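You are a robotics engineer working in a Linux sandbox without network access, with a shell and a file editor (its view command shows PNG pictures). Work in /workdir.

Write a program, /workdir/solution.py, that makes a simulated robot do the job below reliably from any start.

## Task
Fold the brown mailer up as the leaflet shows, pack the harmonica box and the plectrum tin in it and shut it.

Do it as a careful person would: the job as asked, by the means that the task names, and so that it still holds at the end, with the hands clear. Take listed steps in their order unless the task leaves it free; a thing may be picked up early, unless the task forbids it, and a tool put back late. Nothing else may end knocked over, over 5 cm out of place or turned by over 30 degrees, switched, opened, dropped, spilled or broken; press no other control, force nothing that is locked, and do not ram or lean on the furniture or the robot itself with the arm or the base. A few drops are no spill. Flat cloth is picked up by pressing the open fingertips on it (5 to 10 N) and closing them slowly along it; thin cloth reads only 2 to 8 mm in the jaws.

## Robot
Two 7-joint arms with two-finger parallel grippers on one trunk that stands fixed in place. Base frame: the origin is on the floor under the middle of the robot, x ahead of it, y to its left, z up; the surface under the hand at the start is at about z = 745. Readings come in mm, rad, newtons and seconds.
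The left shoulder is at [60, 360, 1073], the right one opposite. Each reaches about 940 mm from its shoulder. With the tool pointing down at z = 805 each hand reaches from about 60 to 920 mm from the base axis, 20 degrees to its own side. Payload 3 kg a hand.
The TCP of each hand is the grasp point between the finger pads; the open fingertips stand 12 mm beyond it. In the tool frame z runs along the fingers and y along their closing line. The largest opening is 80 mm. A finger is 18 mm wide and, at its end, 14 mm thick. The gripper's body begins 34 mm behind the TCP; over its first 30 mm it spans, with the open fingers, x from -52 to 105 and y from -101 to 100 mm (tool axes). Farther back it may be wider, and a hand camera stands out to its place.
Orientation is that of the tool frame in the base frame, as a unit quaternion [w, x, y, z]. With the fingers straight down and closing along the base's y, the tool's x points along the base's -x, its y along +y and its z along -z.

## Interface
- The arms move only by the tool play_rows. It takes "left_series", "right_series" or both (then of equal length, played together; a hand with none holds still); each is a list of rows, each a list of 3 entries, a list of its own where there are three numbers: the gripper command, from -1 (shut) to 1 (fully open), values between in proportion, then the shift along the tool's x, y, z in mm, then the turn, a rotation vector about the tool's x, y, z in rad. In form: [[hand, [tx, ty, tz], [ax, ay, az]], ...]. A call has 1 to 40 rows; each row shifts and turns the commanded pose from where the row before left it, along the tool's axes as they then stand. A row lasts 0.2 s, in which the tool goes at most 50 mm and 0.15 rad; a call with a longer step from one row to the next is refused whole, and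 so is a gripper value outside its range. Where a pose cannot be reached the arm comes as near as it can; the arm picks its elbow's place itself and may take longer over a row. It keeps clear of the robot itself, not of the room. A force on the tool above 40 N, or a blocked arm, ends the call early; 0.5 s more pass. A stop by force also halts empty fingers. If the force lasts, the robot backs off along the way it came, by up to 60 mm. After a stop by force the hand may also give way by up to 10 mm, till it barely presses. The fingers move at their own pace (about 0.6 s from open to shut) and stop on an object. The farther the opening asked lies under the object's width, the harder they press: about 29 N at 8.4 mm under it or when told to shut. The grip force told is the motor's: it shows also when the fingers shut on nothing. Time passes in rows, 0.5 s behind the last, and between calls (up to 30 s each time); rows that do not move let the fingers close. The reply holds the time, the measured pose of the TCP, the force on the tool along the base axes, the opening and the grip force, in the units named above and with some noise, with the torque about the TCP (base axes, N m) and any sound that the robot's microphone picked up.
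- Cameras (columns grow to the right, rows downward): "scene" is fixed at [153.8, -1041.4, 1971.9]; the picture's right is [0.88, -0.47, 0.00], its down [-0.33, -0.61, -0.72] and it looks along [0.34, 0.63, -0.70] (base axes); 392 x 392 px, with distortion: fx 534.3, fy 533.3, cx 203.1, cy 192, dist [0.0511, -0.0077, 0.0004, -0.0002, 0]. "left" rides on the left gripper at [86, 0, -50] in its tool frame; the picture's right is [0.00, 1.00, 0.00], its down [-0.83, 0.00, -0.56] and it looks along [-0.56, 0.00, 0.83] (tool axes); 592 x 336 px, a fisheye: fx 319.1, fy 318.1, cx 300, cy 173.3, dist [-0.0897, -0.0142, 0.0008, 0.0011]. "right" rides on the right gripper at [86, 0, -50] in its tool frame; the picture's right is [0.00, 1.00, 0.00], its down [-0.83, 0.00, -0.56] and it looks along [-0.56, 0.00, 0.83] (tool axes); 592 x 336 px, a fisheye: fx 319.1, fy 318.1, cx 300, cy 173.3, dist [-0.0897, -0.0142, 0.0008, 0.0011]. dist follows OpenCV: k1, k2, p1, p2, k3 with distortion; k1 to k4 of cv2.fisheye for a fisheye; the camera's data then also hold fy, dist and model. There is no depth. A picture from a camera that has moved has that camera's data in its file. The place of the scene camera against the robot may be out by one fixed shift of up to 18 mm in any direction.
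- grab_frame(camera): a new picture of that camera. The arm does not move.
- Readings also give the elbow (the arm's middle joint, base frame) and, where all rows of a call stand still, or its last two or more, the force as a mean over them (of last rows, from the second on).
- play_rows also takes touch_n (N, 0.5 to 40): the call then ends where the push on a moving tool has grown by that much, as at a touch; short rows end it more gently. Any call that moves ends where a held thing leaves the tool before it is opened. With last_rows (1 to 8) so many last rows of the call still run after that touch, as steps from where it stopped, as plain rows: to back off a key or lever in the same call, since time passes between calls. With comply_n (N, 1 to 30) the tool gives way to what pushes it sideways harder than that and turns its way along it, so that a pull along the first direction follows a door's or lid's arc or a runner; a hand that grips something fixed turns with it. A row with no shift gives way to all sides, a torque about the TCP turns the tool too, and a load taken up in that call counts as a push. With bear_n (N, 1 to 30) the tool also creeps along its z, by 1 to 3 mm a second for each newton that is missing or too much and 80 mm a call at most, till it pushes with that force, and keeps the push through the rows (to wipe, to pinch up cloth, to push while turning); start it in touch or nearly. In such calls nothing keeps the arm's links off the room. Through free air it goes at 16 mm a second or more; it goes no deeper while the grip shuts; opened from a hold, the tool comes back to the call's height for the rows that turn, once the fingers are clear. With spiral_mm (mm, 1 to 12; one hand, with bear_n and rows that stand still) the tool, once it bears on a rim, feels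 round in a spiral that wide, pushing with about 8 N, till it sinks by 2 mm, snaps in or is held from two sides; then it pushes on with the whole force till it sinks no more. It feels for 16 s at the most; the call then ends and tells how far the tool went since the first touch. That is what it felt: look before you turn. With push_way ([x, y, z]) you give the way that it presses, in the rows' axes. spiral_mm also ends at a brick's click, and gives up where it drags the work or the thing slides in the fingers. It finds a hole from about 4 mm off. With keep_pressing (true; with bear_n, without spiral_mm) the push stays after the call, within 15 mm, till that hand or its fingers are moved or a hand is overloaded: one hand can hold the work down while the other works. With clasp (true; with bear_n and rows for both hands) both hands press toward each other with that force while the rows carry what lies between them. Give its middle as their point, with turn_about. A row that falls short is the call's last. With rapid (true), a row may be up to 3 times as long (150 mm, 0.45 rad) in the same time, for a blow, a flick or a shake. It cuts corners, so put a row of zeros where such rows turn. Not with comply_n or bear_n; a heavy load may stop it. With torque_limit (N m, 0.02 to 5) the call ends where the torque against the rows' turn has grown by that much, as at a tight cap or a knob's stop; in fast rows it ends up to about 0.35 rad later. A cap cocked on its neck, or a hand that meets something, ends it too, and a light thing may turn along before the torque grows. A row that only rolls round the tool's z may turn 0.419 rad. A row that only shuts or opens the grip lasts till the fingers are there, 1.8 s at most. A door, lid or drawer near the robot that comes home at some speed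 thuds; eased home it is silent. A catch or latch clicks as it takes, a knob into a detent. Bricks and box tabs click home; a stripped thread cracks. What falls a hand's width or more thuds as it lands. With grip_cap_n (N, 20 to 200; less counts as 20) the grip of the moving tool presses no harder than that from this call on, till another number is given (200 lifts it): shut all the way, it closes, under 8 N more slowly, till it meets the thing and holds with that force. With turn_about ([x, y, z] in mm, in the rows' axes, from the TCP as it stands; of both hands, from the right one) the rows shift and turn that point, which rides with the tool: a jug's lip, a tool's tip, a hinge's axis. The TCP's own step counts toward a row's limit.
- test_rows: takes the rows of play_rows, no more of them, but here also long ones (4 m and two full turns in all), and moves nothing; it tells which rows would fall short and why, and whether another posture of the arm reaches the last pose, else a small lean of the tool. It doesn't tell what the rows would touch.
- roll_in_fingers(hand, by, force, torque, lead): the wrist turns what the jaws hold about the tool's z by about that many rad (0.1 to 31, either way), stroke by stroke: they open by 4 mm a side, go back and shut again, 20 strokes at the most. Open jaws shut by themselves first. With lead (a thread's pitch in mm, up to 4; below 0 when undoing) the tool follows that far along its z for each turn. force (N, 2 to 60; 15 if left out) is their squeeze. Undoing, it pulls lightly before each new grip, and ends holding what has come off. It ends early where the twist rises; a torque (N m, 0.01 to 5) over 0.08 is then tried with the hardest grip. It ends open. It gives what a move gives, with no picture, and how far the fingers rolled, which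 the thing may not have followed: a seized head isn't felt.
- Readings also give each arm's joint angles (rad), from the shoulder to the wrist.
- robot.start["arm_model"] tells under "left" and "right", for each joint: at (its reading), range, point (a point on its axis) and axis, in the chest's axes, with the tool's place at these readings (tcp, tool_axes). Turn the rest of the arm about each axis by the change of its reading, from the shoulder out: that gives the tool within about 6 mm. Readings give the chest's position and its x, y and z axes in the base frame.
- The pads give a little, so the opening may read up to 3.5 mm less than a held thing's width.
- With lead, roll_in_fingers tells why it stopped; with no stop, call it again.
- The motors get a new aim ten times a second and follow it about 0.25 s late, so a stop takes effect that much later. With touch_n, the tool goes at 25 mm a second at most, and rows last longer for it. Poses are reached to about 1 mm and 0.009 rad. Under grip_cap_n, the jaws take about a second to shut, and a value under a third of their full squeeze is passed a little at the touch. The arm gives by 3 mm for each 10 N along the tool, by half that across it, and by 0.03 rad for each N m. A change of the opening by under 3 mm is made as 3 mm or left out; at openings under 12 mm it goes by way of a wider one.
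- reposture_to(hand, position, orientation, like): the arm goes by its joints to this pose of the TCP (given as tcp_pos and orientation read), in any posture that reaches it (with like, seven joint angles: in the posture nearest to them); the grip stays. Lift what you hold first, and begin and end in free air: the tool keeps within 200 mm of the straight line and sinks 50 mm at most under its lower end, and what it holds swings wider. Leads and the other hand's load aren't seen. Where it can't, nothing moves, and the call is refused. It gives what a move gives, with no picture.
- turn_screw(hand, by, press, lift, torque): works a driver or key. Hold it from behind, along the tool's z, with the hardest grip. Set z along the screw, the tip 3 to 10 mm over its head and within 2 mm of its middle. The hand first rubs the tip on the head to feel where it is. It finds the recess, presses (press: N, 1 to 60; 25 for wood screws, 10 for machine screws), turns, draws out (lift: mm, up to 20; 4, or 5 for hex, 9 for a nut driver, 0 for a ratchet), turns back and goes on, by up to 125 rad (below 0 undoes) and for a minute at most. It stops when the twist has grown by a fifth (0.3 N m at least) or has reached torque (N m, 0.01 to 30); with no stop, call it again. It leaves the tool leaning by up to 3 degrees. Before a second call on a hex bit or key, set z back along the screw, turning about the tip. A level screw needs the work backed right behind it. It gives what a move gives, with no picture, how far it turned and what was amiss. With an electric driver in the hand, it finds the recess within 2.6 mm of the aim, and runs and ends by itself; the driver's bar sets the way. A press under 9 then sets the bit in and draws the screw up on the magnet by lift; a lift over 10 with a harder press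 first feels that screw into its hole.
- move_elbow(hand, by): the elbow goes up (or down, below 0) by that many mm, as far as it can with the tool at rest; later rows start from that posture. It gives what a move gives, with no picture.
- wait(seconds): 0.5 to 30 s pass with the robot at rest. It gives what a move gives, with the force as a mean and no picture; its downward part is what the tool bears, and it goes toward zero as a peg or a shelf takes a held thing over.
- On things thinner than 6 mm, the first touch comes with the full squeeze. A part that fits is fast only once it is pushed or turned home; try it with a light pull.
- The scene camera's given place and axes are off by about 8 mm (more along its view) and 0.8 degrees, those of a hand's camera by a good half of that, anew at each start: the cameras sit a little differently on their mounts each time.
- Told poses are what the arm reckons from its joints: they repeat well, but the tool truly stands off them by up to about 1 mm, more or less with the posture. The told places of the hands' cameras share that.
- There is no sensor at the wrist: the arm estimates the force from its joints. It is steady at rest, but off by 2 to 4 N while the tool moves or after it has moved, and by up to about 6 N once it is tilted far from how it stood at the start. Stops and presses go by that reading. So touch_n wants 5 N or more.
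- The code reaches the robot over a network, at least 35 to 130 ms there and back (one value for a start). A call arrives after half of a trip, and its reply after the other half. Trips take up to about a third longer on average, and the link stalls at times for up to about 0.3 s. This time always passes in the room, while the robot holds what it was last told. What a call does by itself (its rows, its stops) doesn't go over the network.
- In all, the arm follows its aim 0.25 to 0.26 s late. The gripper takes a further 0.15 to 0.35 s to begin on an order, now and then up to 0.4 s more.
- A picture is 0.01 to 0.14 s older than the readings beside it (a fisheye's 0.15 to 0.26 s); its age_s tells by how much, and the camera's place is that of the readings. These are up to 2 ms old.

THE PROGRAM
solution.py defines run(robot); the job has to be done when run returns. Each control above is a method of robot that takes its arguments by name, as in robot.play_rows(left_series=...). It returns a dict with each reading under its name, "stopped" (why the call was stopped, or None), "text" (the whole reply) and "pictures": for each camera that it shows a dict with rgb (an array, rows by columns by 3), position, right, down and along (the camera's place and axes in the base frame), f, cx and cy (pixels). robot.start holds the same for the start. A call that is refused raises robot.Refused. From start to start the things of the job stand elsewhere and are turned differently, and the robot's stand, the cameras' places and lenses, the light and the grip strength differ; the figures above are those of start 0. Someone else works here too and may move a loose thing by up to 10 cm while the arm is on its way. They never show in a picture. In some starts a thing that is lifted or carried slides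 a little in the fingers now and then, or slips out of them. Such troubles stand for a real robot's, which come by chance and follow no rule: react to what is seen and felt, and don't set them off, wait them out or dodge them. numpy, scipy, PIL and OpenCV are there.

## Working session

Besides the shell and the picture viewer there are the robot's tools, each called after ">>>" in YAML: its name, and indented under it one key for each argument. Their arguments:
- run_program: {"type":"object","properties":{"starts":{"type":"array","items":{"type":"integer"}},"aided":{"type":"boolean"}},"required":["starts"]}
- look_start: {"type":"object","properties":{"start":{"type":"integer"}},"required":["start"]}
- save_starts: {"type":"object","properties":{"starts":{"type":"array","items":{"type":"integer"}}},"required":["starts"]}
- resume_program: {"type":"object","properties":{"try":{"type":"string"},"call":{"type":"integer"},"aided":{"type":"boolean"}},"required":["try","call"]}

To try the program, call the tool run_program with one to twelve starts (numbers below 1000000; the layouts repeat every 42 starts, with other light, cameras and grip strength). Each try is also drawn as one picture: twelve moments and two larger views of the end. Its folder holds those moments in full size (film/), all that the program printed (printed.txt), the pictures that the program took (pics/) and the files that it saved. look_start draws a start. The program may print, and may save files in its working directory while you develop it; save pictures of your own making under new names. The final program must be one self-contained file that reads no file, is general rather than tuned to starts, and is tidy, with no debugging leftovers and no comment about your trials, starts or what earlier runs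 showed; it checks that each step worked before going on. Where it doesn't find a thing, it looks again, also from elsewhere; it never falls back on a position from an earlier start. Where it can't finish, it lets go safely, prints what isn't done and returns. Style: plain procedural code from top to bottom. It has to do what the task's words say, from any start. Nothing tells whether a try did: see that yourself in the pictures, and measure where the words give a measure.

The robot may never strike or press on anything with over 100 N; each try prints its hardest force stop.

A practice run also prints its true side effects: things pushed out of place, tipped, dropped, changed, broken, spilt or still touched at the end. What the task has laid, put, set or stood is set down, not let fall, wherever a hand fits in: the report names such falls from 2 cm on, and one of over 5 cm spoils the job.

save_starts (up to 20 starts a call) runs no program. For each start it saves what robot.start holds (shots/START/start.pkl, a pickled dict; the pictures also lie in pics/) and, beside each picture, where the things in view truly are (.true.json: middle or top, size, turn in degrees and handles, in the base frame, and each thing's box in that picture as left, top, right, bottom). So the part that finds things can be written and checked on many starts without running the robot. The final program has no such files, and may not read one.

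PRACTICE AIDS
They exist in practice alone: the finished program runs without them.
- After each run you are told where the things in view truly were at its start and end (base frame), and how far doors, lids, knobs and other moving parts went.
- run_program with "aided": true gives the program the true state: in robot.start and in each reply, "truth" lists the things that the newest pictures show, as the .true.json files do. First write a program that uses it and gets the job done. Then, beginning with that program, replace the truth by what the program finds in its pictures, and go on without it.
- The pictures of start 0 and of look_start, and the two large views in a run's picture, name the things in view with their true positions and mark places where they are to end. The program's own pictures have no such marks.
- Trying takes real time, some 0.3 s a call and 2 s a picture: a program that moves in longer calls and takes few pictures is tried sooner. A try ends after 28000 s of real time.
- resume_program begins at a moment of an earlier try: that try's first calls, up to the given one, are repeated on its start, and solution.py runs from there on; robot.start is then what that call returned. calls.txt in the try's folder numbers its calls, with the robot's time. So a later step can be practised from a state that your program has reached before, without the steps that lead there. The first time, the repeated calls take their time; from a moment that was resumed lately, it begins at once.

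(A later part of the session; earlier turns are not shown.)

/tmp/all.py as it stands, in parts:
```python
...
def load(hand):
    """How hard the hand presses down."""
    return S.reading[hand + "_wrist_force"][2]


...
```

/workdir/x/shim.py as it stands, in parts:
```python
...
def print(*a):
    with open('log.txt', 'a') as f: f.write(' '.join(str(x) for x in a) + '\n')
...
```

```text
truly, parts that move: brown mailer right inner wall turns from 90 (shut) to 0 (open) degrees: 0 at the start, -0.8 to 112.6 on the way, 91.8 at the end; brown mailer right wall top turns from 90 (shut) to 0 (open) degrees: 0 at the start, -1.1 to 88.9 on the way, 87.6 at the end; brown mailer left inner wall turns from 90 (shut) to 0 (open) degrees: 0 at the start, -0.5 to 107 on the way, 85.5 at the end; brown mailer right outer wall turns from 90 (shut) to 0 (open) degrees: -0 at the start, -3.3 to 90.4 on the way, 89.6 at the end; brown mailer left wall top turns from 90 (shut) to 0 (open) degrees: 0 at the start, -0.7 to 99.1 on the way, 93.9 at the end; brown mailer right back ear turns from 90 (shut) to 0 (open) degrees: 0 at the start, -0.9 to 172 on the way, 89.5 at the end; brown mailer left outer wall turns from 90 (shut) to 0 (open) degrees: -0 at the start, -2.7 to 90.4 on the way, 89.6 at the end; brown mailer left back ear turns from 90 (shut) to 0 (open) degrees: 0 at the start, -0.8 to 171.8 on the way, 89.5 at the end

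start 429: the program ran to its end; ended at 598 s after 250 calls; force stops 0; side effects: none; picture: runs/058_start429/film.png
truly, at the start (base frame, mm): brown mailer middle [551.0, 119.0, 746.0], turned -86.0 degrees; harmonica box middle [754.0, 315.0, 756.0], turned 2.0 degrees; brown mailer inside top [555.0, 119.0, 748.0], turned -86.0 degrees; plectrum tin middle [732.0, -114.0, 754.0], turned 136.0 degrees; brown mailer left inner wall middle [539.0, 308.0, 746.0], turned to 0.0 degrees (shut 90.0, open 0.0); brown mailer right inner wall middle [564.0, -69.0, 746.0], turned to 0.0 degrees (shut 90.0, open 0.0); brown mailer left wall top middle [541.0, 274.0, 746.0], turned to 0.0 degrees (shut 90.0, open 0.0); reel table middle [565.0, -370.0, 752.0], turned -90.0 degrees; brown mailer left front ear middle [457.0, 223.0, 746.0], turned to -0.0 degrees (shut 90.0, open 0.0); brown mailer left outer wall middle [543.0, 239.0, 746.0], turned to -0.0 degrees (shut 90.0, open 0.0); brown mailer right wall top middle [561.0, -35.0, 746.0], turned to 0.0 degrees (shut 90.0, open 0.0); reel nut middle [490.0, -355.0, 752.0], turned -90.0 degrees; brown mailer right outer wall middle [559.0, -1.0, 746.0], turned to -0.0 degrees (shut 90.0, open 0.0); empty reel middle [690.0, -402.0, 750.0], turned -90.0 degrees; brown mailer right back ear middle [645.0, 15.0, 746.0], turned to 0.0 degrees (shut 90.0, open 0.0); brown mailer left back ear middle [630.0, 235.0, 746.0], turned to 0.0 degrees (shut 90.0, open 0.0)
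truly, at the end (base frame, mm): brown mailer right wall top middle [466.0, -32.0, 810.0], turned to 87.3 degrees (shut 90.0, open 0.0); brown mailer left wall top middle [483.0, 137.0, 809.0], turned to 91.1 degrees (shut 90.0, open 0.0); brown mailer right outer wall middle [466.0, -36.0, 778.0], turned to 89.6 degrees (shut 90.0, open 0.0); brown mailer right inner wall middle [466.0, -29.0, 779.0], turned to 92.0 degrees (shut 90.0, open 0.0); reel nut middle [490.0, -355.0, 752.0], turned -90.0 degrees; brown mailer right lid wing middle [468.0, -19.0, 785.0], turned to 103.3 degrees (shut 90.0, open 0.0); brown mailer left outer wall middle [484.0, 140.0, 778.0], turned to 89.6 degrees (shut 90.0, open 0.0); brown mailer left lid wing middle [483.0, 124.0, 785.0], turned to 103.3 degrees (shut 90.0, open 0.0); brown mailer left inner wall middle [483.0, 133.0, 778.0], turned to 88.3 degrees (shut 90.0, open 0.0); reel table middle [565.0, -370.0, 752.0], turned -90.0 degrees; brown mailer lid middle [475.0, 52.0, 808.0], turned to 90.8 degrees (shut 90.0, open 0.0); playback head middle [440.0, -435.0, 765.0], turned -90.0 degrees; brown mailer tuck flap middle [421.0, 58.0, 778.0], turned to 88.8 degrees (shut 90.0, open 0.0); brown mailer front wall middle [418.0, 58.0, 778.0], turned to 89.4 degrees (shut 90.0, open 0.0); brown mailer back wall middle [530.0, 47.0, 778.0], turned to 90.9 degrees (shut 90.0, open 0.0); roller cap middle [510.0, -450.0, 751.0], turned -90.0 degrees
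truly, parts that move: brown mailer left inner wall turns from 90 (shut) to 0 (open) degrees: 0 at the start, -0.6 to 110.1 on the way, 88.3 at the end; brown mailer right inner wall turns from 90 (shut) to 0 (open) degrees: 0 at the start, -0.5 to 112.6 on the way, 92 at the end; brown mailer left wall top turns from 90 (shut) to 0 (open) degrees: 0 at the start, -0.9 to 99.5 on the way, 91.1 at the end; brown mailer left front ear turns from 90 (shut) to 0 (open) degrees: -0 at the start, -0 to 155.2 on the way, 89.5 at the end; brown mailer left outer wall turns from 90 (shut) to 0 (open) degrees: -0 at the start, -3 to 90.4 on the way, 89.6 at the end; brown mailer right wall top turns from 90 (shut) to 0 (open) degrees: 0 at the start, -0.8 to 88.6 on the way, 87.3 at the end; brown mailer right outer wall turns from 90 (shut) to 0 (open) degrees: -0 at the start, -2.8 to 90.4 on the way, 89.6 at the end; brown mailer right back ear turns from 90 (shut) to 0 (open) degrees: 0 at the start, -0.8 to 169.6 on the way, 89.5 at the end
```

```bash
cd /workdir; for s in 421 459 461; do echo == $s; sed -n '/#### step 3/,$p' runs/058_start$s/log.txt | cut -c1-150 | head -14; done; for s in 420 425 426 428 431 422 427 429; do echo == $s; sed -n '/#### step 3/,/latch_inner_wall /p' runs/058_start$s/log.txt | cut -c1-150 | sed -n '4p;6,20p' | grep -v "14.5"; done
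```

```text
== 421
#### step 3 fold_side_walls from call 96
100 239s hold_leaning_front |l w3.0 |r F1,-1,19 e0,1,6 > F=81
105 256s straighten_walls |l F0,1,8 w3.0 > F=92 B=91
      seen ok 0.03 0.5,0.8,-0.1 B 92/91
112 270s raise_side_wall |l w3.0 > rfe=89 ro=85 rt=6 ri=6
117 279s roll_inner_wall |l F3,0,6 e1,0,3 w3.0 > ro=89 rt=74 ri=95
   122 (11, 7)      z 23.1 Fz 32 w 9.5 gf 8 o 90 t 69 i 110 tab 81.6,3.1 B 89
   124 (16, 14.5)   z 23.0 Fz 20 w 14.6 gf 0 o 90 t 70 i 106 tab 77.5,3.2 B 89
   125 (16, 0)      z 23.1 Fz 21 w 10.0 gf 21 o 90 t 69 i 110 tab 80.2,3.1 B 89
   126 (11, 0)      z 23.1 Fz 33 w 10.0 gf 22 o 90 t 69 i 110 tab 80.4,3.1 B 89
   128 (12, 14.5)   z 22.8 Fz 29 w 15.1 gf 0 o 90 t 71 i 103 tab 75.8,3.2 B 89
   132 (11, 7)      z 23.0 Fz 35 w 9.7 gf 8 o 90 t 69 i 110 tab 81.5,3.1 B 88
   134 (16, 14.5)   z 23.0 Fz 20 w 14.6 gf 0 o 90 t 70 i 106 tab 77.3,3.3 B 88
   135 (16, 0)      z 23.0 Fz 21 w 9.2 gf 21 o 90 t 70 i 110 tab 81.9,3.1 B 88
== 459
#### step 3 fold_side_walls from call 114
118 274s hold_leaning_front |l w2.7 |r F0,-1,18 e1,1,4 > F=81
123 292s straighten_walls |l w2.7 > F=92 B=91
      seen ok 0.02 -0.9,-0.5,-0.2 B 92/91
130 307s raise_side_wall |l F-1,1,6 e0,2,3 w2.7 > rfe=89 ro=86 rt=8 ri=6
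135 317s roll_inner_wall |l F-2,2,6 e0,2,3 w2.7 > ro=89 rt=70 ri=97
   140 (11, 7)      z 21.3 Fz 29 w 9.4 gf 8 o 90 t 68 i 111 tab 81.8,3.2 B 90
   142 (16, 14.5)   z 21.0 Fz 16 w 14.4 gf 0 o 90 t 70 i 105 tab 76.5,3.3 B 89
   143 (16, 0)      z 21.1 Fz 15 w 9.4 gf 24 o 90 t 69 i 111 tab 81.9,3.1 B 89
   144 (11, 0)      z 21.1 Fz 28 w 9.4 gf 24 o 90 t 69 i 111 tab 82.0,3.1 B 89
   146 (12, 14.5)   z 20.8 Fz 26 w 14.0 gf 0 o 90 t 71 i 104 tab 76.3,3.3 B 89
   150 (11, 7)      z 21.2 Fz 27 w 9.4 gf 8 o 90 t 68 i 112 tab 81.7,3.2 B 88
   152 (16, 14.5)   z 21.1 Fz 13 w 14.4 gf 0 o 90 t 71 i 104 tab 75.5,3.3 B 88
   153 (16, 0)      z 21.2 Fz 15 w 9.4 gf 24 o 90 t 69 i 111 tab 82.0,3.1 B 88
== 461
#### step 3 fold_side_walls from call 97
101 251s hold_leaning_front |l w3.0 |r F1,-4,17 e0,1,6 > F=82
106 269s straighten_walls |l F0,-1,9 w3.0 > F=92 B=91 M3,0,1 y0 t1
      seen ok 0.04 -0.5,-0.4,-0.5 B 91/91; lbe 59/87; rbe 78/87
113 284s raise_side_wall |l w3.0 > rfe=89 ro=86 rt=8 ri=6
118 292s roll_inner_wall |l F0,1,8 w3.0 > ro=89 rt=74 ri=94
   123 (11, 7)      z 22.6 Fz 31 w 9.5 gf 10 o 90 t 67 i 113 tab 81.6,3.4 B 86
   125 (16, 14.5)   z 22.2 Fz 15 w 15.2 gf 3 o 89 t 72 i 100 tab 73.8,3.4 B 85
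   126 (16, 0)      z 22.2 Fz 16 w 14.5 gf 20 o 89 t 72 i 101 tab 74.5,3.4 B 85
   127 (11, 0)      z 22.2 Fz 29 w 14.2 gf 20 o 90 t 72 i 101 tab 74.6,3.3 B 85
   129 (12, 14.5)   z 22.2 Fz 26 w 15.5 gf 3 o 90 t 70 i 102 tab 73.2,3.6 B 85
   133 (11, 7)      z 22.6 Fz 30 w 9.2 gf 13 o 90 t 66 i 114 tab 81.9,3.4 B 85
   135 (16, 14.5)   z 22.1 Fz 14 w 15.0 gf 3 o 89 t 72 i 101 tab 74.2,3.4 B 85
   136 (16, 0)      z 22.1 Fz 15 w 14.0 gf 19 o 90 t 72 i 102 tab 74.9,3.3 B 85
== 420
      seen ok 0.05 0.7,-1.5,0.3 B 91/91; lfe 85/76; lw 7/0
127 306s roll_inner_wall |l e1,1,3 w2.9 > ro=89 rt=74 ri=94
   !! call 130 ['stopped in row 6 (right hand): the held thing left the tool; the commanded pose is now the measured one']
   133 (11, 7)      z 22.7 Fz 28 w 9.4 gf 11 o 90 t 67 i 113 tab 81.9,3.3 B 88
   136 (16, 0)      z 22.2 Fz 18 w 13.0 gf 20 o 90 t 70 i 105 tab 76.4,3.3 B 88
   137 (11, 0)      z 22.2 Fz 25 w 12.5 gf 19 o 90 t 70 i 106 tab 76.9,3.3 B 88
   !! call 143 ['heard: click, click']
   143 (11, 7)      z 21.1 Fz 27 w 9.6 gf 11 o 90 t 80 i 100 tab 81.9,1.8 B 87
148 347s latch_inner_wall |l w2.9 > B=88 rt=88 ri=91
== 425
      seen ok 0.03 -0.3,0.8,-0.3 B 90/91; lfe 85/78
   !! call 113 ['stopped in row 3 (right hand): the held thing left the tool; the commanded pose is now the measured one']
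116 278s roll_inner_wall |l F-2,-3,9 e0,1,4 w2.9 > ro=89 rt=74 ri=96
   !! call 121 ['heard: click, click']
   121 (11, 7)      z 20.9 Fz 27 w 9.6 gf 12 o 90 t 81 i 99 tab 81.9,1.8 B 88
126 297s latch_inner_wall |l w2.9 > rt=88 ri=92
== 426
      seen ok 0.01 0.1,0.4,0.7 B 91/91
118 287s roll_inner_wall |l e0,0,3 w2.9 > ro=89 rt=84 ri=83
   !! call 123 ['heard: click, click']
   123 (11, 7)      z 21.3 Fz 26 w 9.5 gf 11 o 90 t 80 i 100 tab 81.9,1.9 B 88
128 306s latch_inner_wall |l w2.9 > B=88 rt=88 ri=91
== 428
      seen ok 0.03 0.4,-0.3,-0.3 B 92/91
146 343s roll_inner_wall |l e1,0,4 w2.9 |r F-6,-1,0 > ro=89 rt=81 ri=87
   !! call 149 ['stopped in row 6 (right hand): the held thing left the tool; the commanded pose is now the measured one']
   152 (11, 7)      z 22.5 Fz 31 w 9.1 gf 15 o 90 t 68 i 112 tab 81.9,3.3 B 88
   155 (16, 0)      z 22.3 Fz 19 w 10.1 gf 22 o 90 t 69 i 109 tab 80.5,3.1 B 87
   156 (11, 0)      z 22.3 Fz 32 w 10.1 gf 22 o 90 t 69 i 110 tab 80.8,3.1 B 87
   162 (11, 7)      z 22.2 Fz 31 w 9.4 gf 18 o 90 t 69 i 111 tab 81.9,3.1 B 87
   165 (16, 0)      z 22.1 Fz 18 w 9.1 gf 30 o 90 t 71 i 109 tab 82.0,2.9 B 87
   166 (11, 0)      z 22.0 Fz 31 w 9.1 gf 30 o 90 t 72 i 109 tab 81.9,2.8 B 87
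   !! call 167 ['heard: click, click']
170 390s latch_inner_wall |l w2.9 > B=88 rt=88 ri=91
== 431
      seen ok 0.04 -0.1,-0.8,0.1 B 92/91
145 358s roll_inner_wall |l w3.0 > ro=89 rt=74 ri=94
   !! call 150 ['heard: click, click']
   150 (11, 7)      z 20.8 Fz 24 w 9.4 gf 12 o 90 t 81 i 99 tab 82.0,1.8 B 88
155 377s latch_inner_wall |l w3.0 > B=88 rt=88 ri=92
== 422
      seen ok 0.02 1.4,-1.2,0.0 B 91/91
133 319s roll_inner_wall |l F5,-1,7 w3.0 |r w16.2 > ro=89 rt=74 ri=97
   !! call 136 ['stopped in row 6 (right hand): the held thing left the tool; the commanded pose is now the measured one']
   139 (11, 7)      z 22.3 Fz 30 w 9.2 gf 11 o 90 t 68 i 112 tab 82.0,3.2 B 87
   142 (16, 0)      z 22.1 Fz 18 w 9.2 gf 26 o 90 t 69 i 111 tab 82.0,3.1 B 87
   143 (11, 0)      z 22.1 Fz 28 w 9.2 gf 25 o 90 t 69 i 111 tab 82.0,3.1 B 87
   149 (11, 7)      z 22.4 Fz 29 w 9.2 gf 14 o 90 t 66 i 114 tab 81.9,3.4 B 86
   152 (16, 0)      z 22.1 Fz 14 w 9.2 gf 25 o 90 t 70 i 110 tab 81.9,3.0 B 86
   153 (11, 0)      z 22.1 Fz 26 w 9.2 gf 25 o 90 t 70 i 110 tab 82.0,3.0 B 86
   159 (11, 7)      z 20.9 Fz 26 w 9.6 gf 13 o 90 t 78 i 102 tab 82.0,2.1 B 86
   !! call 160 ['heard: click, click']
== 427
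      seen ok 0.01 0.4,0.5,-0.5 B 91/90; lfe 85/78
170 379s roll_inner_wall |l F3,0,8 e1,1,3 w2.8 |r F-7,-2,0 w19.9 > ro=89 rt=86 ri=80
   !! call 175 ['heard: click, click']
   175 (11, 7)      z 21.0 Fz 25 w 9.4 gf 8 o 90 t 80 i 100 tab 81.9,1.9 B 88
180 398s latch_inner_wall |l w2.8 > ri=92
== 429
      seen ok 0.05 1.3,-2.0,-0.9 B 91/90
121 298s roll_inner_wall |l F1,-1,7 w2.9 > ro=89 rt=81 ri=87
   !! call 126 ['heard: click, click']
   126 (11, 7)      z 21.1 Fz 28 w 9.4 gf 10 o 90 t 80 i 100 tab 82.0,1.9 B 88
131 317s latch_inner_wall |l w2.9 > rt=88 ri=92
```

```bash
cd /workdir; sed -n '/start_back_wall/,$p' runs/058_start423/log.txt | cut -c1-220; ./rc 058_start423 62 94 | cut -c1-200
```

```text
65 131s start_back_wall > B=23 M-3,1,0 y0 t0
      seen ok 0.04 -0.3,-0.5,-0.5 tip -1/0
81 168s   hold_flap |l F0,-4,16 e0,0,6 |r w2.7 > F=64
84 174s   free_card |l F0,-3,16 e0,0,6 > F=80 lo=-4 M0,0,4 y0 t0
   !! call 85 ['stopped in row 5 (left hand): the force on the tool passed its limit at 43 N ']
88 184s fold_front_wall |l F-5,-1,11 e-3,0,3 |r e2,2,-2 > F=56 B=27 lo=-9 lt=5 li=7 M193,11,91 y-29 t41
      seen LOST 0.76 -138.3,-99.9,30.5 F 61/51; lo 1/-9; li -0/7; tip 0/57
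      seen LOST 0.72 -103.4,-109.9,65.5 F 61/45; lo 1/-9; li -0/7; tip 0/65
      seen LOST 0.75 -187.4,-74.0,0.5 F 61/45; lo 1/-8; li -0/7; tip 0/64
94 194s FAILED the mailer does not look as it should |l F-4,-1,9 e-3,0,3 > F=45 M188,104,232 y0 t64
look:938 < fold:959 < fold_end_walls:1419 < run:1623
frame [356. 101. 745.] -89.0
62 125s l(0,39,8)w80 r(137,252,130)w80 M0,0,1 y-89 t0 B=24
63 126s l(1,41,4)w80 r(137,252,130)w80 M0,0,2 y-89 t0 
64 129s l(3,154,4)w80 r(137,252,130)w80 M-1,106,2 y-90 t0 
65 131s l(-57,115,109)w80 r(137,252,130)w80 M-1,105,1 y-90 t0 
66 134s l(-188,77,249)w80 r(193,70,250)w80 M-1,105,1 y-90 t0 
71 144s l(-39,207,4)w80 r(35,-22,109)w60 M-1,110,24 y-90 t23 
72 146s l(-39,207,4)w80 r(37,15,50)w60 M-1,110,24 y-90 t23 
73 149s l(-39,207,4)w80 r(36,15,50)w18 M-1,109,21 y-90 t20 B=20
74 151s l(-220,150,139)w80 r(36,15,50)w18 M-1,109,21 y-90 t20 
75 153s l(-220,150,139)w80 r(36,14,51)w12 M-1,105,18 y-90 t17 F=14
76 156s l(-220,150,139)w80 r(37,47,43)w3 M-1,105,2 y-90 t1 F=88
77 158s l(-220,150,139)w80 r(38,69,35)w3 M0,103,2 y-90 t0 F=124
78 160s l(-220,150,139)w80 r(37,30,37)w3 M0,105,2 y-90 t0 F=64
80 166s l(-196,109,10)w70 r(37,30,37)w3 M-1,105,1 y-90 t0 
81 168s l(-196,110,5)w70 F0,-4,16 r(37,30,37)w3 M-1,105,2 y-90 t0 
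82 170s l(-196,110,5)w70 F0,-4,15 r(37,29,38)w14 M-1,105,1 y-90 t0 
83 172s l(-196,110,5)w70 F0,-4,15 r(37,30,38)w2 M-1,105,1 y-90 t0 
84 174s l(-196,110,5)w70 F0,-3,16 r(37,30,37)w39 M-1,105,5 y-90 t0 lo=-4 F=80
88 184s l(-199,110,2)w71 F-5,-1,11 r(198,41,168)w39 M192,111,92 y-120 t41 li=7 lt=5 lo=-9 B=27 F=56
89 186s l(-199,109,2)w70 F-4,-1,9 r(191,72,248)w80 M182,138,164 y-121 t57 F=51
91 189s l(-199,109,2)w70 F-4,0,9 r(146,10,329)w80 M170,65,242 y-156 t65 F=45
93 194s l(-199,109,2)w70 F-4,-1,9 r(229,159,320)w80 M190,204,233 y-91 t65 
```

```bash
cd /workdir; sed -n 1,75p p/2_sight.py; python3 - <<'E'
import pickle,glob,re,numpy as np
rec=pickle.load(open('runs/058_start421/rec.pkl','rb'))
T=rec[5]['T']
for k,v in rec[-1]['T'].items():
    if 'right' in k or k in('front wall','back wall','brown mailer'): print(k,{a:b for a,b in v.items() if a not in('name','box')})
E
```

```text
# ---------------------------------------------------------------- the shapes of the things

def rectangle(x0, x1, y0, y1):
    return [(x0, y0), (x1, y0), (x1, y1), (x0, y1)]


def mailer_panels():
    """The flat blank: each panel's parent, a point and the axis of its crease, and its outline."""
    ear = [(85, 59.5), (136, 59.5), (136, 101), (112, 116), (85, 116)]
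    wing = [(77, 122), (95, 127), (112, 142), (130, 168), (130, 203), (77, 222)]
    tuck = [(-72, 229.5), (72, 229.5), (72, 270), (66, 280), (56, 286), (-56, 286), (-66, 280), (-72, 270)]
    panels = {
        "floor": (None, None, None, rectangle(-88, 88, -56.5, 56.5)),
        "front": ("floor", (0, -56.5, 0), (-1, 0, 0), rectangle(-85, 85, -119, -56.5)),
        "back": ("floor", (0, 56.5, 0), (1, 0, 0), rectangle(-85, 85, 56.5, 120)),
        "lid": ("back", (0, 120, 0), (1, 0, 0), rectangle(-77, 77, 120, 229.5)),
        "tuck": ("lid", (0, 229.5, 0), (1, 0, 0), tuck),
    }
    for side, sign in (("right ", 1), ("left ", -1)):
        for name, parent, crease, outline in (
                ("front ear", "front", 85, [(x, -y) for x, y in ear]),
                ("back ear", "back", 85, ear),
                ("wing", "lid", 77, wing),
                ("outer", "floor", 88, rectangle(88, 151.5, -58, 58)),
                ("top", side + "outer", 151.5, rectangle(151.5, 158, -53, 53)),
                ("inner", side + "top", 158, [(158, -53), (218.3, -50), (218.3, 50), (158, 53)])):
            panels[side + name] = (parent, (sign * crease, 0, 0), (0, -sign, 0),
                                   [(sign * x, y) for x, y in outline])
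    return panels


def face(corners):
    """The edges of a convex face, repeated to make eight."""
    corners = np.array(corners, float)
    return np.resize(np.stack([corners, np.roll(corners, -1, 0)], 1), (8, 2, 3))


def slab(length, width, top):
    foot = rectangle(-length / 2, length / 2, -width / 2, width / 2)
    sides = [face([(*a, 0), (*b, 0), (*b, top), (*a, top)]) for a, b in zip(foot, foot[1:] + foot[:1])]
    return np.array(sides + [face([(*corner, top) for corner in foot])])


PANELS = mailer_panels()
PANEL_FACES = {name: np.array([face([(x, y, z) for x, y in panel[3]]) for z in (-1.5, 1.5)])
               for name, panel in PANELS.items()}
TIN, HARMONICA = "plectrum tin", "harmonica box"
SIZES = {TIN: (79, 51, 19), HARMONICA: (105, 34, 22)}
ITEM_FACES = {name: slab(*size) for name, size in SIZES.items()}


def faces_of(name, state):
    """The faces of a thing in the base frame.

    The mailer's state holds the angle of each crease, an item's the height where its colour begins.
    """
    if name in SIZES:
        lowest = min(state.get("foot", 0), SIZES[name][2] - 1)
        faces = np.maximum(ITEM_FACES[name], [-np.inf, -np.inf, lowest]) + [0, 0, state.get("z", 0)]
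    else:
        tipped = rx(-state.get("tip", 0))
        poses = {"floor": (tipped, [0, 56.5, 1.5] - tipped @ [0, 56.5, 0])}
        for panel, (parent, point, axis, _) in PANELS.items():
            if parent:
                axes, origin = poses[parent]
                folded = axes @ spin(axis, state.get(panel, 0))
                poses[panel] = (folded, origin + (axes - folded) @ point)
        faces = np.concatenate([PANEL_FACES[panel] @ axes.T + origin for panel, (axes, origin) in poses.items()])
    return faces @ rz(state["yaw"]).T + [state["x"], state["y"], TABLE]


# ---------------------------------------------------------------- pictures

# Colours as (log red/green, log green/blue) against the table's own, and how far they may stray.
COLOURS = {"table": ((0, 0), 0.08), "mailer": ((0.33, 0.16), 0.10),
brown mailer {'centre': [485.0, 0.0, 747.0], 'size': [176.0, 113.0, 3.0], 'yaw': -89.0, 'tilt': 0, 'foot_top_z': [745.0, 749.0]}
right inner wall {'centre': [486.0, -96.0, 812.0], 'handles': [[486.0, -74.0, 818.0]], 'moves': 'turns', 'axis': [-1.0, -0.02, 0.0], 'pivot': [487.0, -126.0, 803.0], 'now': 70.8, 'shut_open': [90.0, 0.0]}
right wall top {'centre': [487.0, -127.0, 800.0], 'moves': 'turns', 'axis': [-1.0, -0.02, 0.0], 'pivot': [487.0, -127.0, 797.0], 'now': 42.0, 'shut_open': [90.0, 0.0]}
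right back ear {'centre': [519.0, -83.0, 777.0], 'handles': [[499.0, -84.0, 774.0]], 'moves': 'turns', 'axis': [-0.03, 0.0, -1.0], 'pivot': [544.0, -83.0, 779.0], 'now': 89.4, 'shut_open': [90.0, 0.0]}
right lid wing {'centre': [547.0, -98.0, 865.0], 'handles': [[547.0, -121.0, 877.0]], 'moves': 'turns', 'axis': [-0.03, 0.0, -1.0], 'pivot': [546.0, -75.0, 863.0], 'now': 0.0, 'shut_open': [90.0, 0.0]}
right outer wall {'centre': [487.0, -88.0, 778.0], 'moves': 'turns', 'axis': [-1.0, -0.02, 0.0], 'pivot': [487.0, -87.0, 747.0], 'now': 89.0, 'shut_open': [90.0, 0.0]}
right front ear {'centre': [455.0, -86.0, 777.0], 'handles': [[475.0, -86.0, 772.0]], 'moves': 'turns', 'axis': [0.03, 0.0, 1.0], 'pivot': [430.0, -85.0, 779.0], 'now': 87.9, 'shut_open': [90.0, 0.0]}
front wall {'centre': [429.0, 0.0, 778.0], 'moves': 'turns', 'axis': [-0.02, 1.0, 0.0], 'pivot': [428.0, 0.0, 747.0], 'now': 91.5, 'shut_open': [90.0, 0.0]}
back wall {'centre': [542.0, 1.0, 778.0], 'moves': 'turns', 'axis': [0.02, -1.0, 0.0], 'pivot': [541.0, 1.0, 747.0], 'now': 88.0, 'shut_open': [90.0, 0.0]}
```

```bash
cd /workdir; cat > /tmp/b2.py <<'E'
import pickle,glob,re,sys,numpy as np
from scipy.spatial.transform import Rotation as Rot
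for d in sorted(glob.glob('runs/%s*'%sys.argv[1])):
    log=open(d+'/log.txt').read(); m=re.search(r'(\d+) \d+s raise_side_wall ',log)
    if not m: continue
    a=int(m.group(1)); rec=pickle.load(open(d+'/rec.pkl','rb')); print(d, [int(x)-a for x in re.findall(r'call (\d+) \[.heard',log)][:1])
    rows=[e for e in rec if a<=e['call']<=a+13]
    out={k:[] for k in ('call','B','F','rfe','rbe','rt','ro','dY')}
    for e in rows:
        T=e['T']; m=T['brown mailer']; Q=Rot.from_euler('z',m['yaw'],degrees=True).as_matrix(); r=e['r']
        p=Q.T@(np.array(r['right_tcp_pos'])-[*m['centre'][:2],745])
        for k,v in zip(out,(e['call']-a,T['back wall']['now'],T['front wall']['now'],T['right front ear']['now'],T['right back ear']['now'],T['right wall top']['now'],T['right outer wall']['now'],p[1])): out[k].append(v)
    for k,v in out.items():
        if k in sys.argv[2:]: print('%5s'%k,' '.join('%5.1f'%x for x in v))
E
python3 /tmp/b2.py 058 B F rt; python3 /tmp/b2.py 057 F rt
```

```text
runs/058_start420 [21]
    B  91.1  90.5  90.6  90.5  90.5  90.5  89.6  89.2  88.1  88.1  88.1  87.5  87.6
    F  91.3  91.4  91.3  91.3  91.3  91.3  91.3  91.3  91.3  91.3  91.3  91.3  91.3
   rt   5.9   4.6  78.4  76.8  76.6  74.3  73.7  73.4  66.8  61.3  67.1  67.5  71.1
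runs/058_start421 []
    B  91.6  90.8  90.9  90.9  90.9  90.9  90.4  89.9  89.4  89.4  89.4  89.4  89.4  89.0
    F  91.5  91.5  91.3  91.3  91.3  91.3  91.3  91.3  91.3  91.4  91.3  91.3  91.3  91.2
   rt   6.4   4.5  76.8  78.8  76.6  74.2  73.7  72.8  67.5  61.5  69.2  68.9  69.7  69.0
runs/058_start422 [32]
    B  91.5  89.9  90.1  90.1  90.0  90.0  88.5  88.2  86.8  86.7  86.8  86.7  86.8
    F  91.6  91.7  91.3  91.3  91.3  91.3  91.3  91.3  91.3  91.3  91.3  91.3  91.3
   rt   9.1   7.2  76.8  78.6  77.0  73.7  72.8  73.5  66.6  61.0  67.9  68.0  69.8
runs/058_start425 [13]
    B  91.5  90.9  90.9  90.9  90.9  89.1  89.1  88.7  88.4  88.4  88.4
    F  91.2  91.3  91.3  91.3  91.3  91.3  91.3  91.3  91.3  91.3  91.2
   rt   7.0   5.8  72.2  75.7  76.5  73.7  73.5  69.8  67.2  62.1  81.1
runs/058_start426 [10]
    B  91.7  90.7  90.9  90.9  90.9  90.9  90.4  89.6  88.3  88.3  87.9  88.0  88.0  88.0
    F  91.6  91.6  91.3  91.2  91.2  91.2  91.2  91.2  91.2  91.2  91.1  91.1  91.1  91.1
   rt   8.4   6.5  73.8  81.1  83.6  83.6  83.5  83.5  67.6  61.0  80.0  78.9  79.0  89.0
runs/058_start427 [10]
    B  91.1  90.5  90.6  90.6  90.6  90.4  89.6  89.2  87.7  87.6  87.7  87.7  87.8  87.9
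    F  91.5  91.5  91.3  91.2  91.2  91.2  91.2  91.2  91.2  91.2  91.1  91.1  91.1  91.1
   rt   7.2   5.6  76.7  80.5  86.9  86.0  85.9  86.4  68.2  67.4  80.0  79.8  79.8  88.9
runs/058_start428 [26]
    B  91.5  90.7  90.8  90.8  90.8  90.7  90.2  90.0  87.8  87.8  87.6  87.5  87.4
    F  91.3  91.4  91.3  91.2  91.2  91.2  91.2  91.2  91.2  91.2  91.3  91.3  91.3
   rt   8.8   6.9  75.0  80.8  80.9  80.8  80.7  80.4  67.9  62.8  67.6  68.2  70.1
runs/058_start429 [10]
    B  91.3  90.5  90.7  90.5  90.5  90.4  88.9  88.4  86.2  86.2  87.5  87.6  87.8  87.9
    F  91.5  91.5  91.3  91.2  91.2  91.2  91.2  91.2  91.1  91.1  91.1  91.1  91.1  91.1
   rt   9.6   7.6  78.2  81.3  81.0  80.7  79.0  78.5  69.4  67.3  80.4  81.9  81.9  88.6
runs/058_start431 [10]
    B  91.4  90.5  90.8  90.8  90.8  90.7  90.1  88.8  87.2  87.2  87.5  87.6  87.6  87.6
    F  91.8  91.8  91.3  91.3  91.3  91.3  91.3  91.3  91.3  91.3  91.2  91.2  91.2  91.2
   rt   6.1   4.8  71.4  77.5  76.8  74.2  73.8  71.7  68.4  60.7  81.2  80.1  80.1  88.6
runs/058_start459 []
    B  91.7  90.8  90.9  90.9  90.9  90.9  90.6  89.9  89.8  89.8  89.7  89.3  89.3  89.2
    F  91.4  91.5  91.3  91.3  91.3  91.3  91.3  91.3  91.3  91.4  91.3  91.3  91.3  91.3
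   rt   8.5   6.7  71.1  70.8  72.0  70.4  70.2  68.2  64.6  60.9  68.5  66.6  70.2  69.2
runs/058_start461 []
    B  91.5  90.3  90.6  90.6  90.4  90.4  87.8  86.2  85.7  85.7  85.6  85.3  85.3  85.3
    F  91.8  91.9  91.3  91.3  91.3  91.3  91.3  91.3  91.3  91.4  91.4  91.3  91.3  91.3
   rt   8.2   6.5  71.0  72.0  73.2  74.0  73.7  70.5  67.6  60.9  66.6  66.0  72.4  72.2
runs/057_start420 [10]
    F  91.5  91.6  91.3  91.3  91.3  91.3  91.3  91.3  91.2  91.2  91.2  91.2  91.2  91.2
   rt   6.3   4.5  73.7  76.0  75.8  74.3  73.6  72.5  68.2  63.6  81.0  80.4  80.4  88.8
runs/057_start421 []
    F  91.8  91.8  91.3  91.3  91.3  91.3  91.3  91.3  91.3  91.3  91.3  91.3  91.3  91.3
   rt   6.9   5.0  72.2  77.0  76.4  74.3  73.8  73.8  67.7  61.1  69.8  69.0  70.1  69.4
runs/057_start424 [10]
    F  92.0  92.0  91.3  91.3  91.3  91.3  91.2  91.1  91.1  91.1  91.2  91.2  91.2  91.2
   rt   6.9   5.2  70.0  71.1  72.5  73.4  72.9  70.9  65.9  60.9  80.6  79.4  79.4  88.3
runs/057_start425 [10]
    F  91.4  91.4  91.3  91.2  91.2  91.2  91.2  91.1  91.1  91.1  91.1  91.2  91.2  91.2
   rt  11.5   9.7  75.4  83.6  84.2  84.2  84.2  84.3  70.2  70.0  79.9  80.1  81.0  88.9
runs/057_start426 [10]
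    F  91.6  91.6  91.3  91.3  91.3  91.3  91.3  91.3  91.2  91.2  91.2  91.2  91.2  91.2
   rt   8.2   6.3  73.1  73.5  75.3  68.9  68.8  68.6  66.3  60.7  80.9  79.8  79.9  88.7
runs/057_start428 [21]
    F  91.5  91.6  91.3  91.3  91.3  91.2  91.2  91.2  91.1  91.1  91.1  91.1  91.1  91.1
   rt   9.6   7.6  74.0  77.3  76.6  68.9  67.8  67.6  68.0  60.8  66.3  69.4  69.7  68.9
runs/057_start448 [10]
    F  91.4  91.4  91.3  91.3  91.3  91.3  91.2  91.2  91.2  91.2  91.2  91.2  91.2  91.2
   rt   7.5   5.8  71.2  72.0  70.5  70.9  70.6  68.2  67.6  60.8  80.5  79.7  79.7  88.2
runs/057_start459 []
    F  92.0  92.1  91.3  91.3  91.3  91.3  90.9  91.3  91.3  91.3  91.3  91.3  91.3  91.3
   rt   6.5   4.7  69.6  70.4  72.0  72.5  72.3  69.3  67.3  60.9  67.0  65.8  69.4  69.1
```

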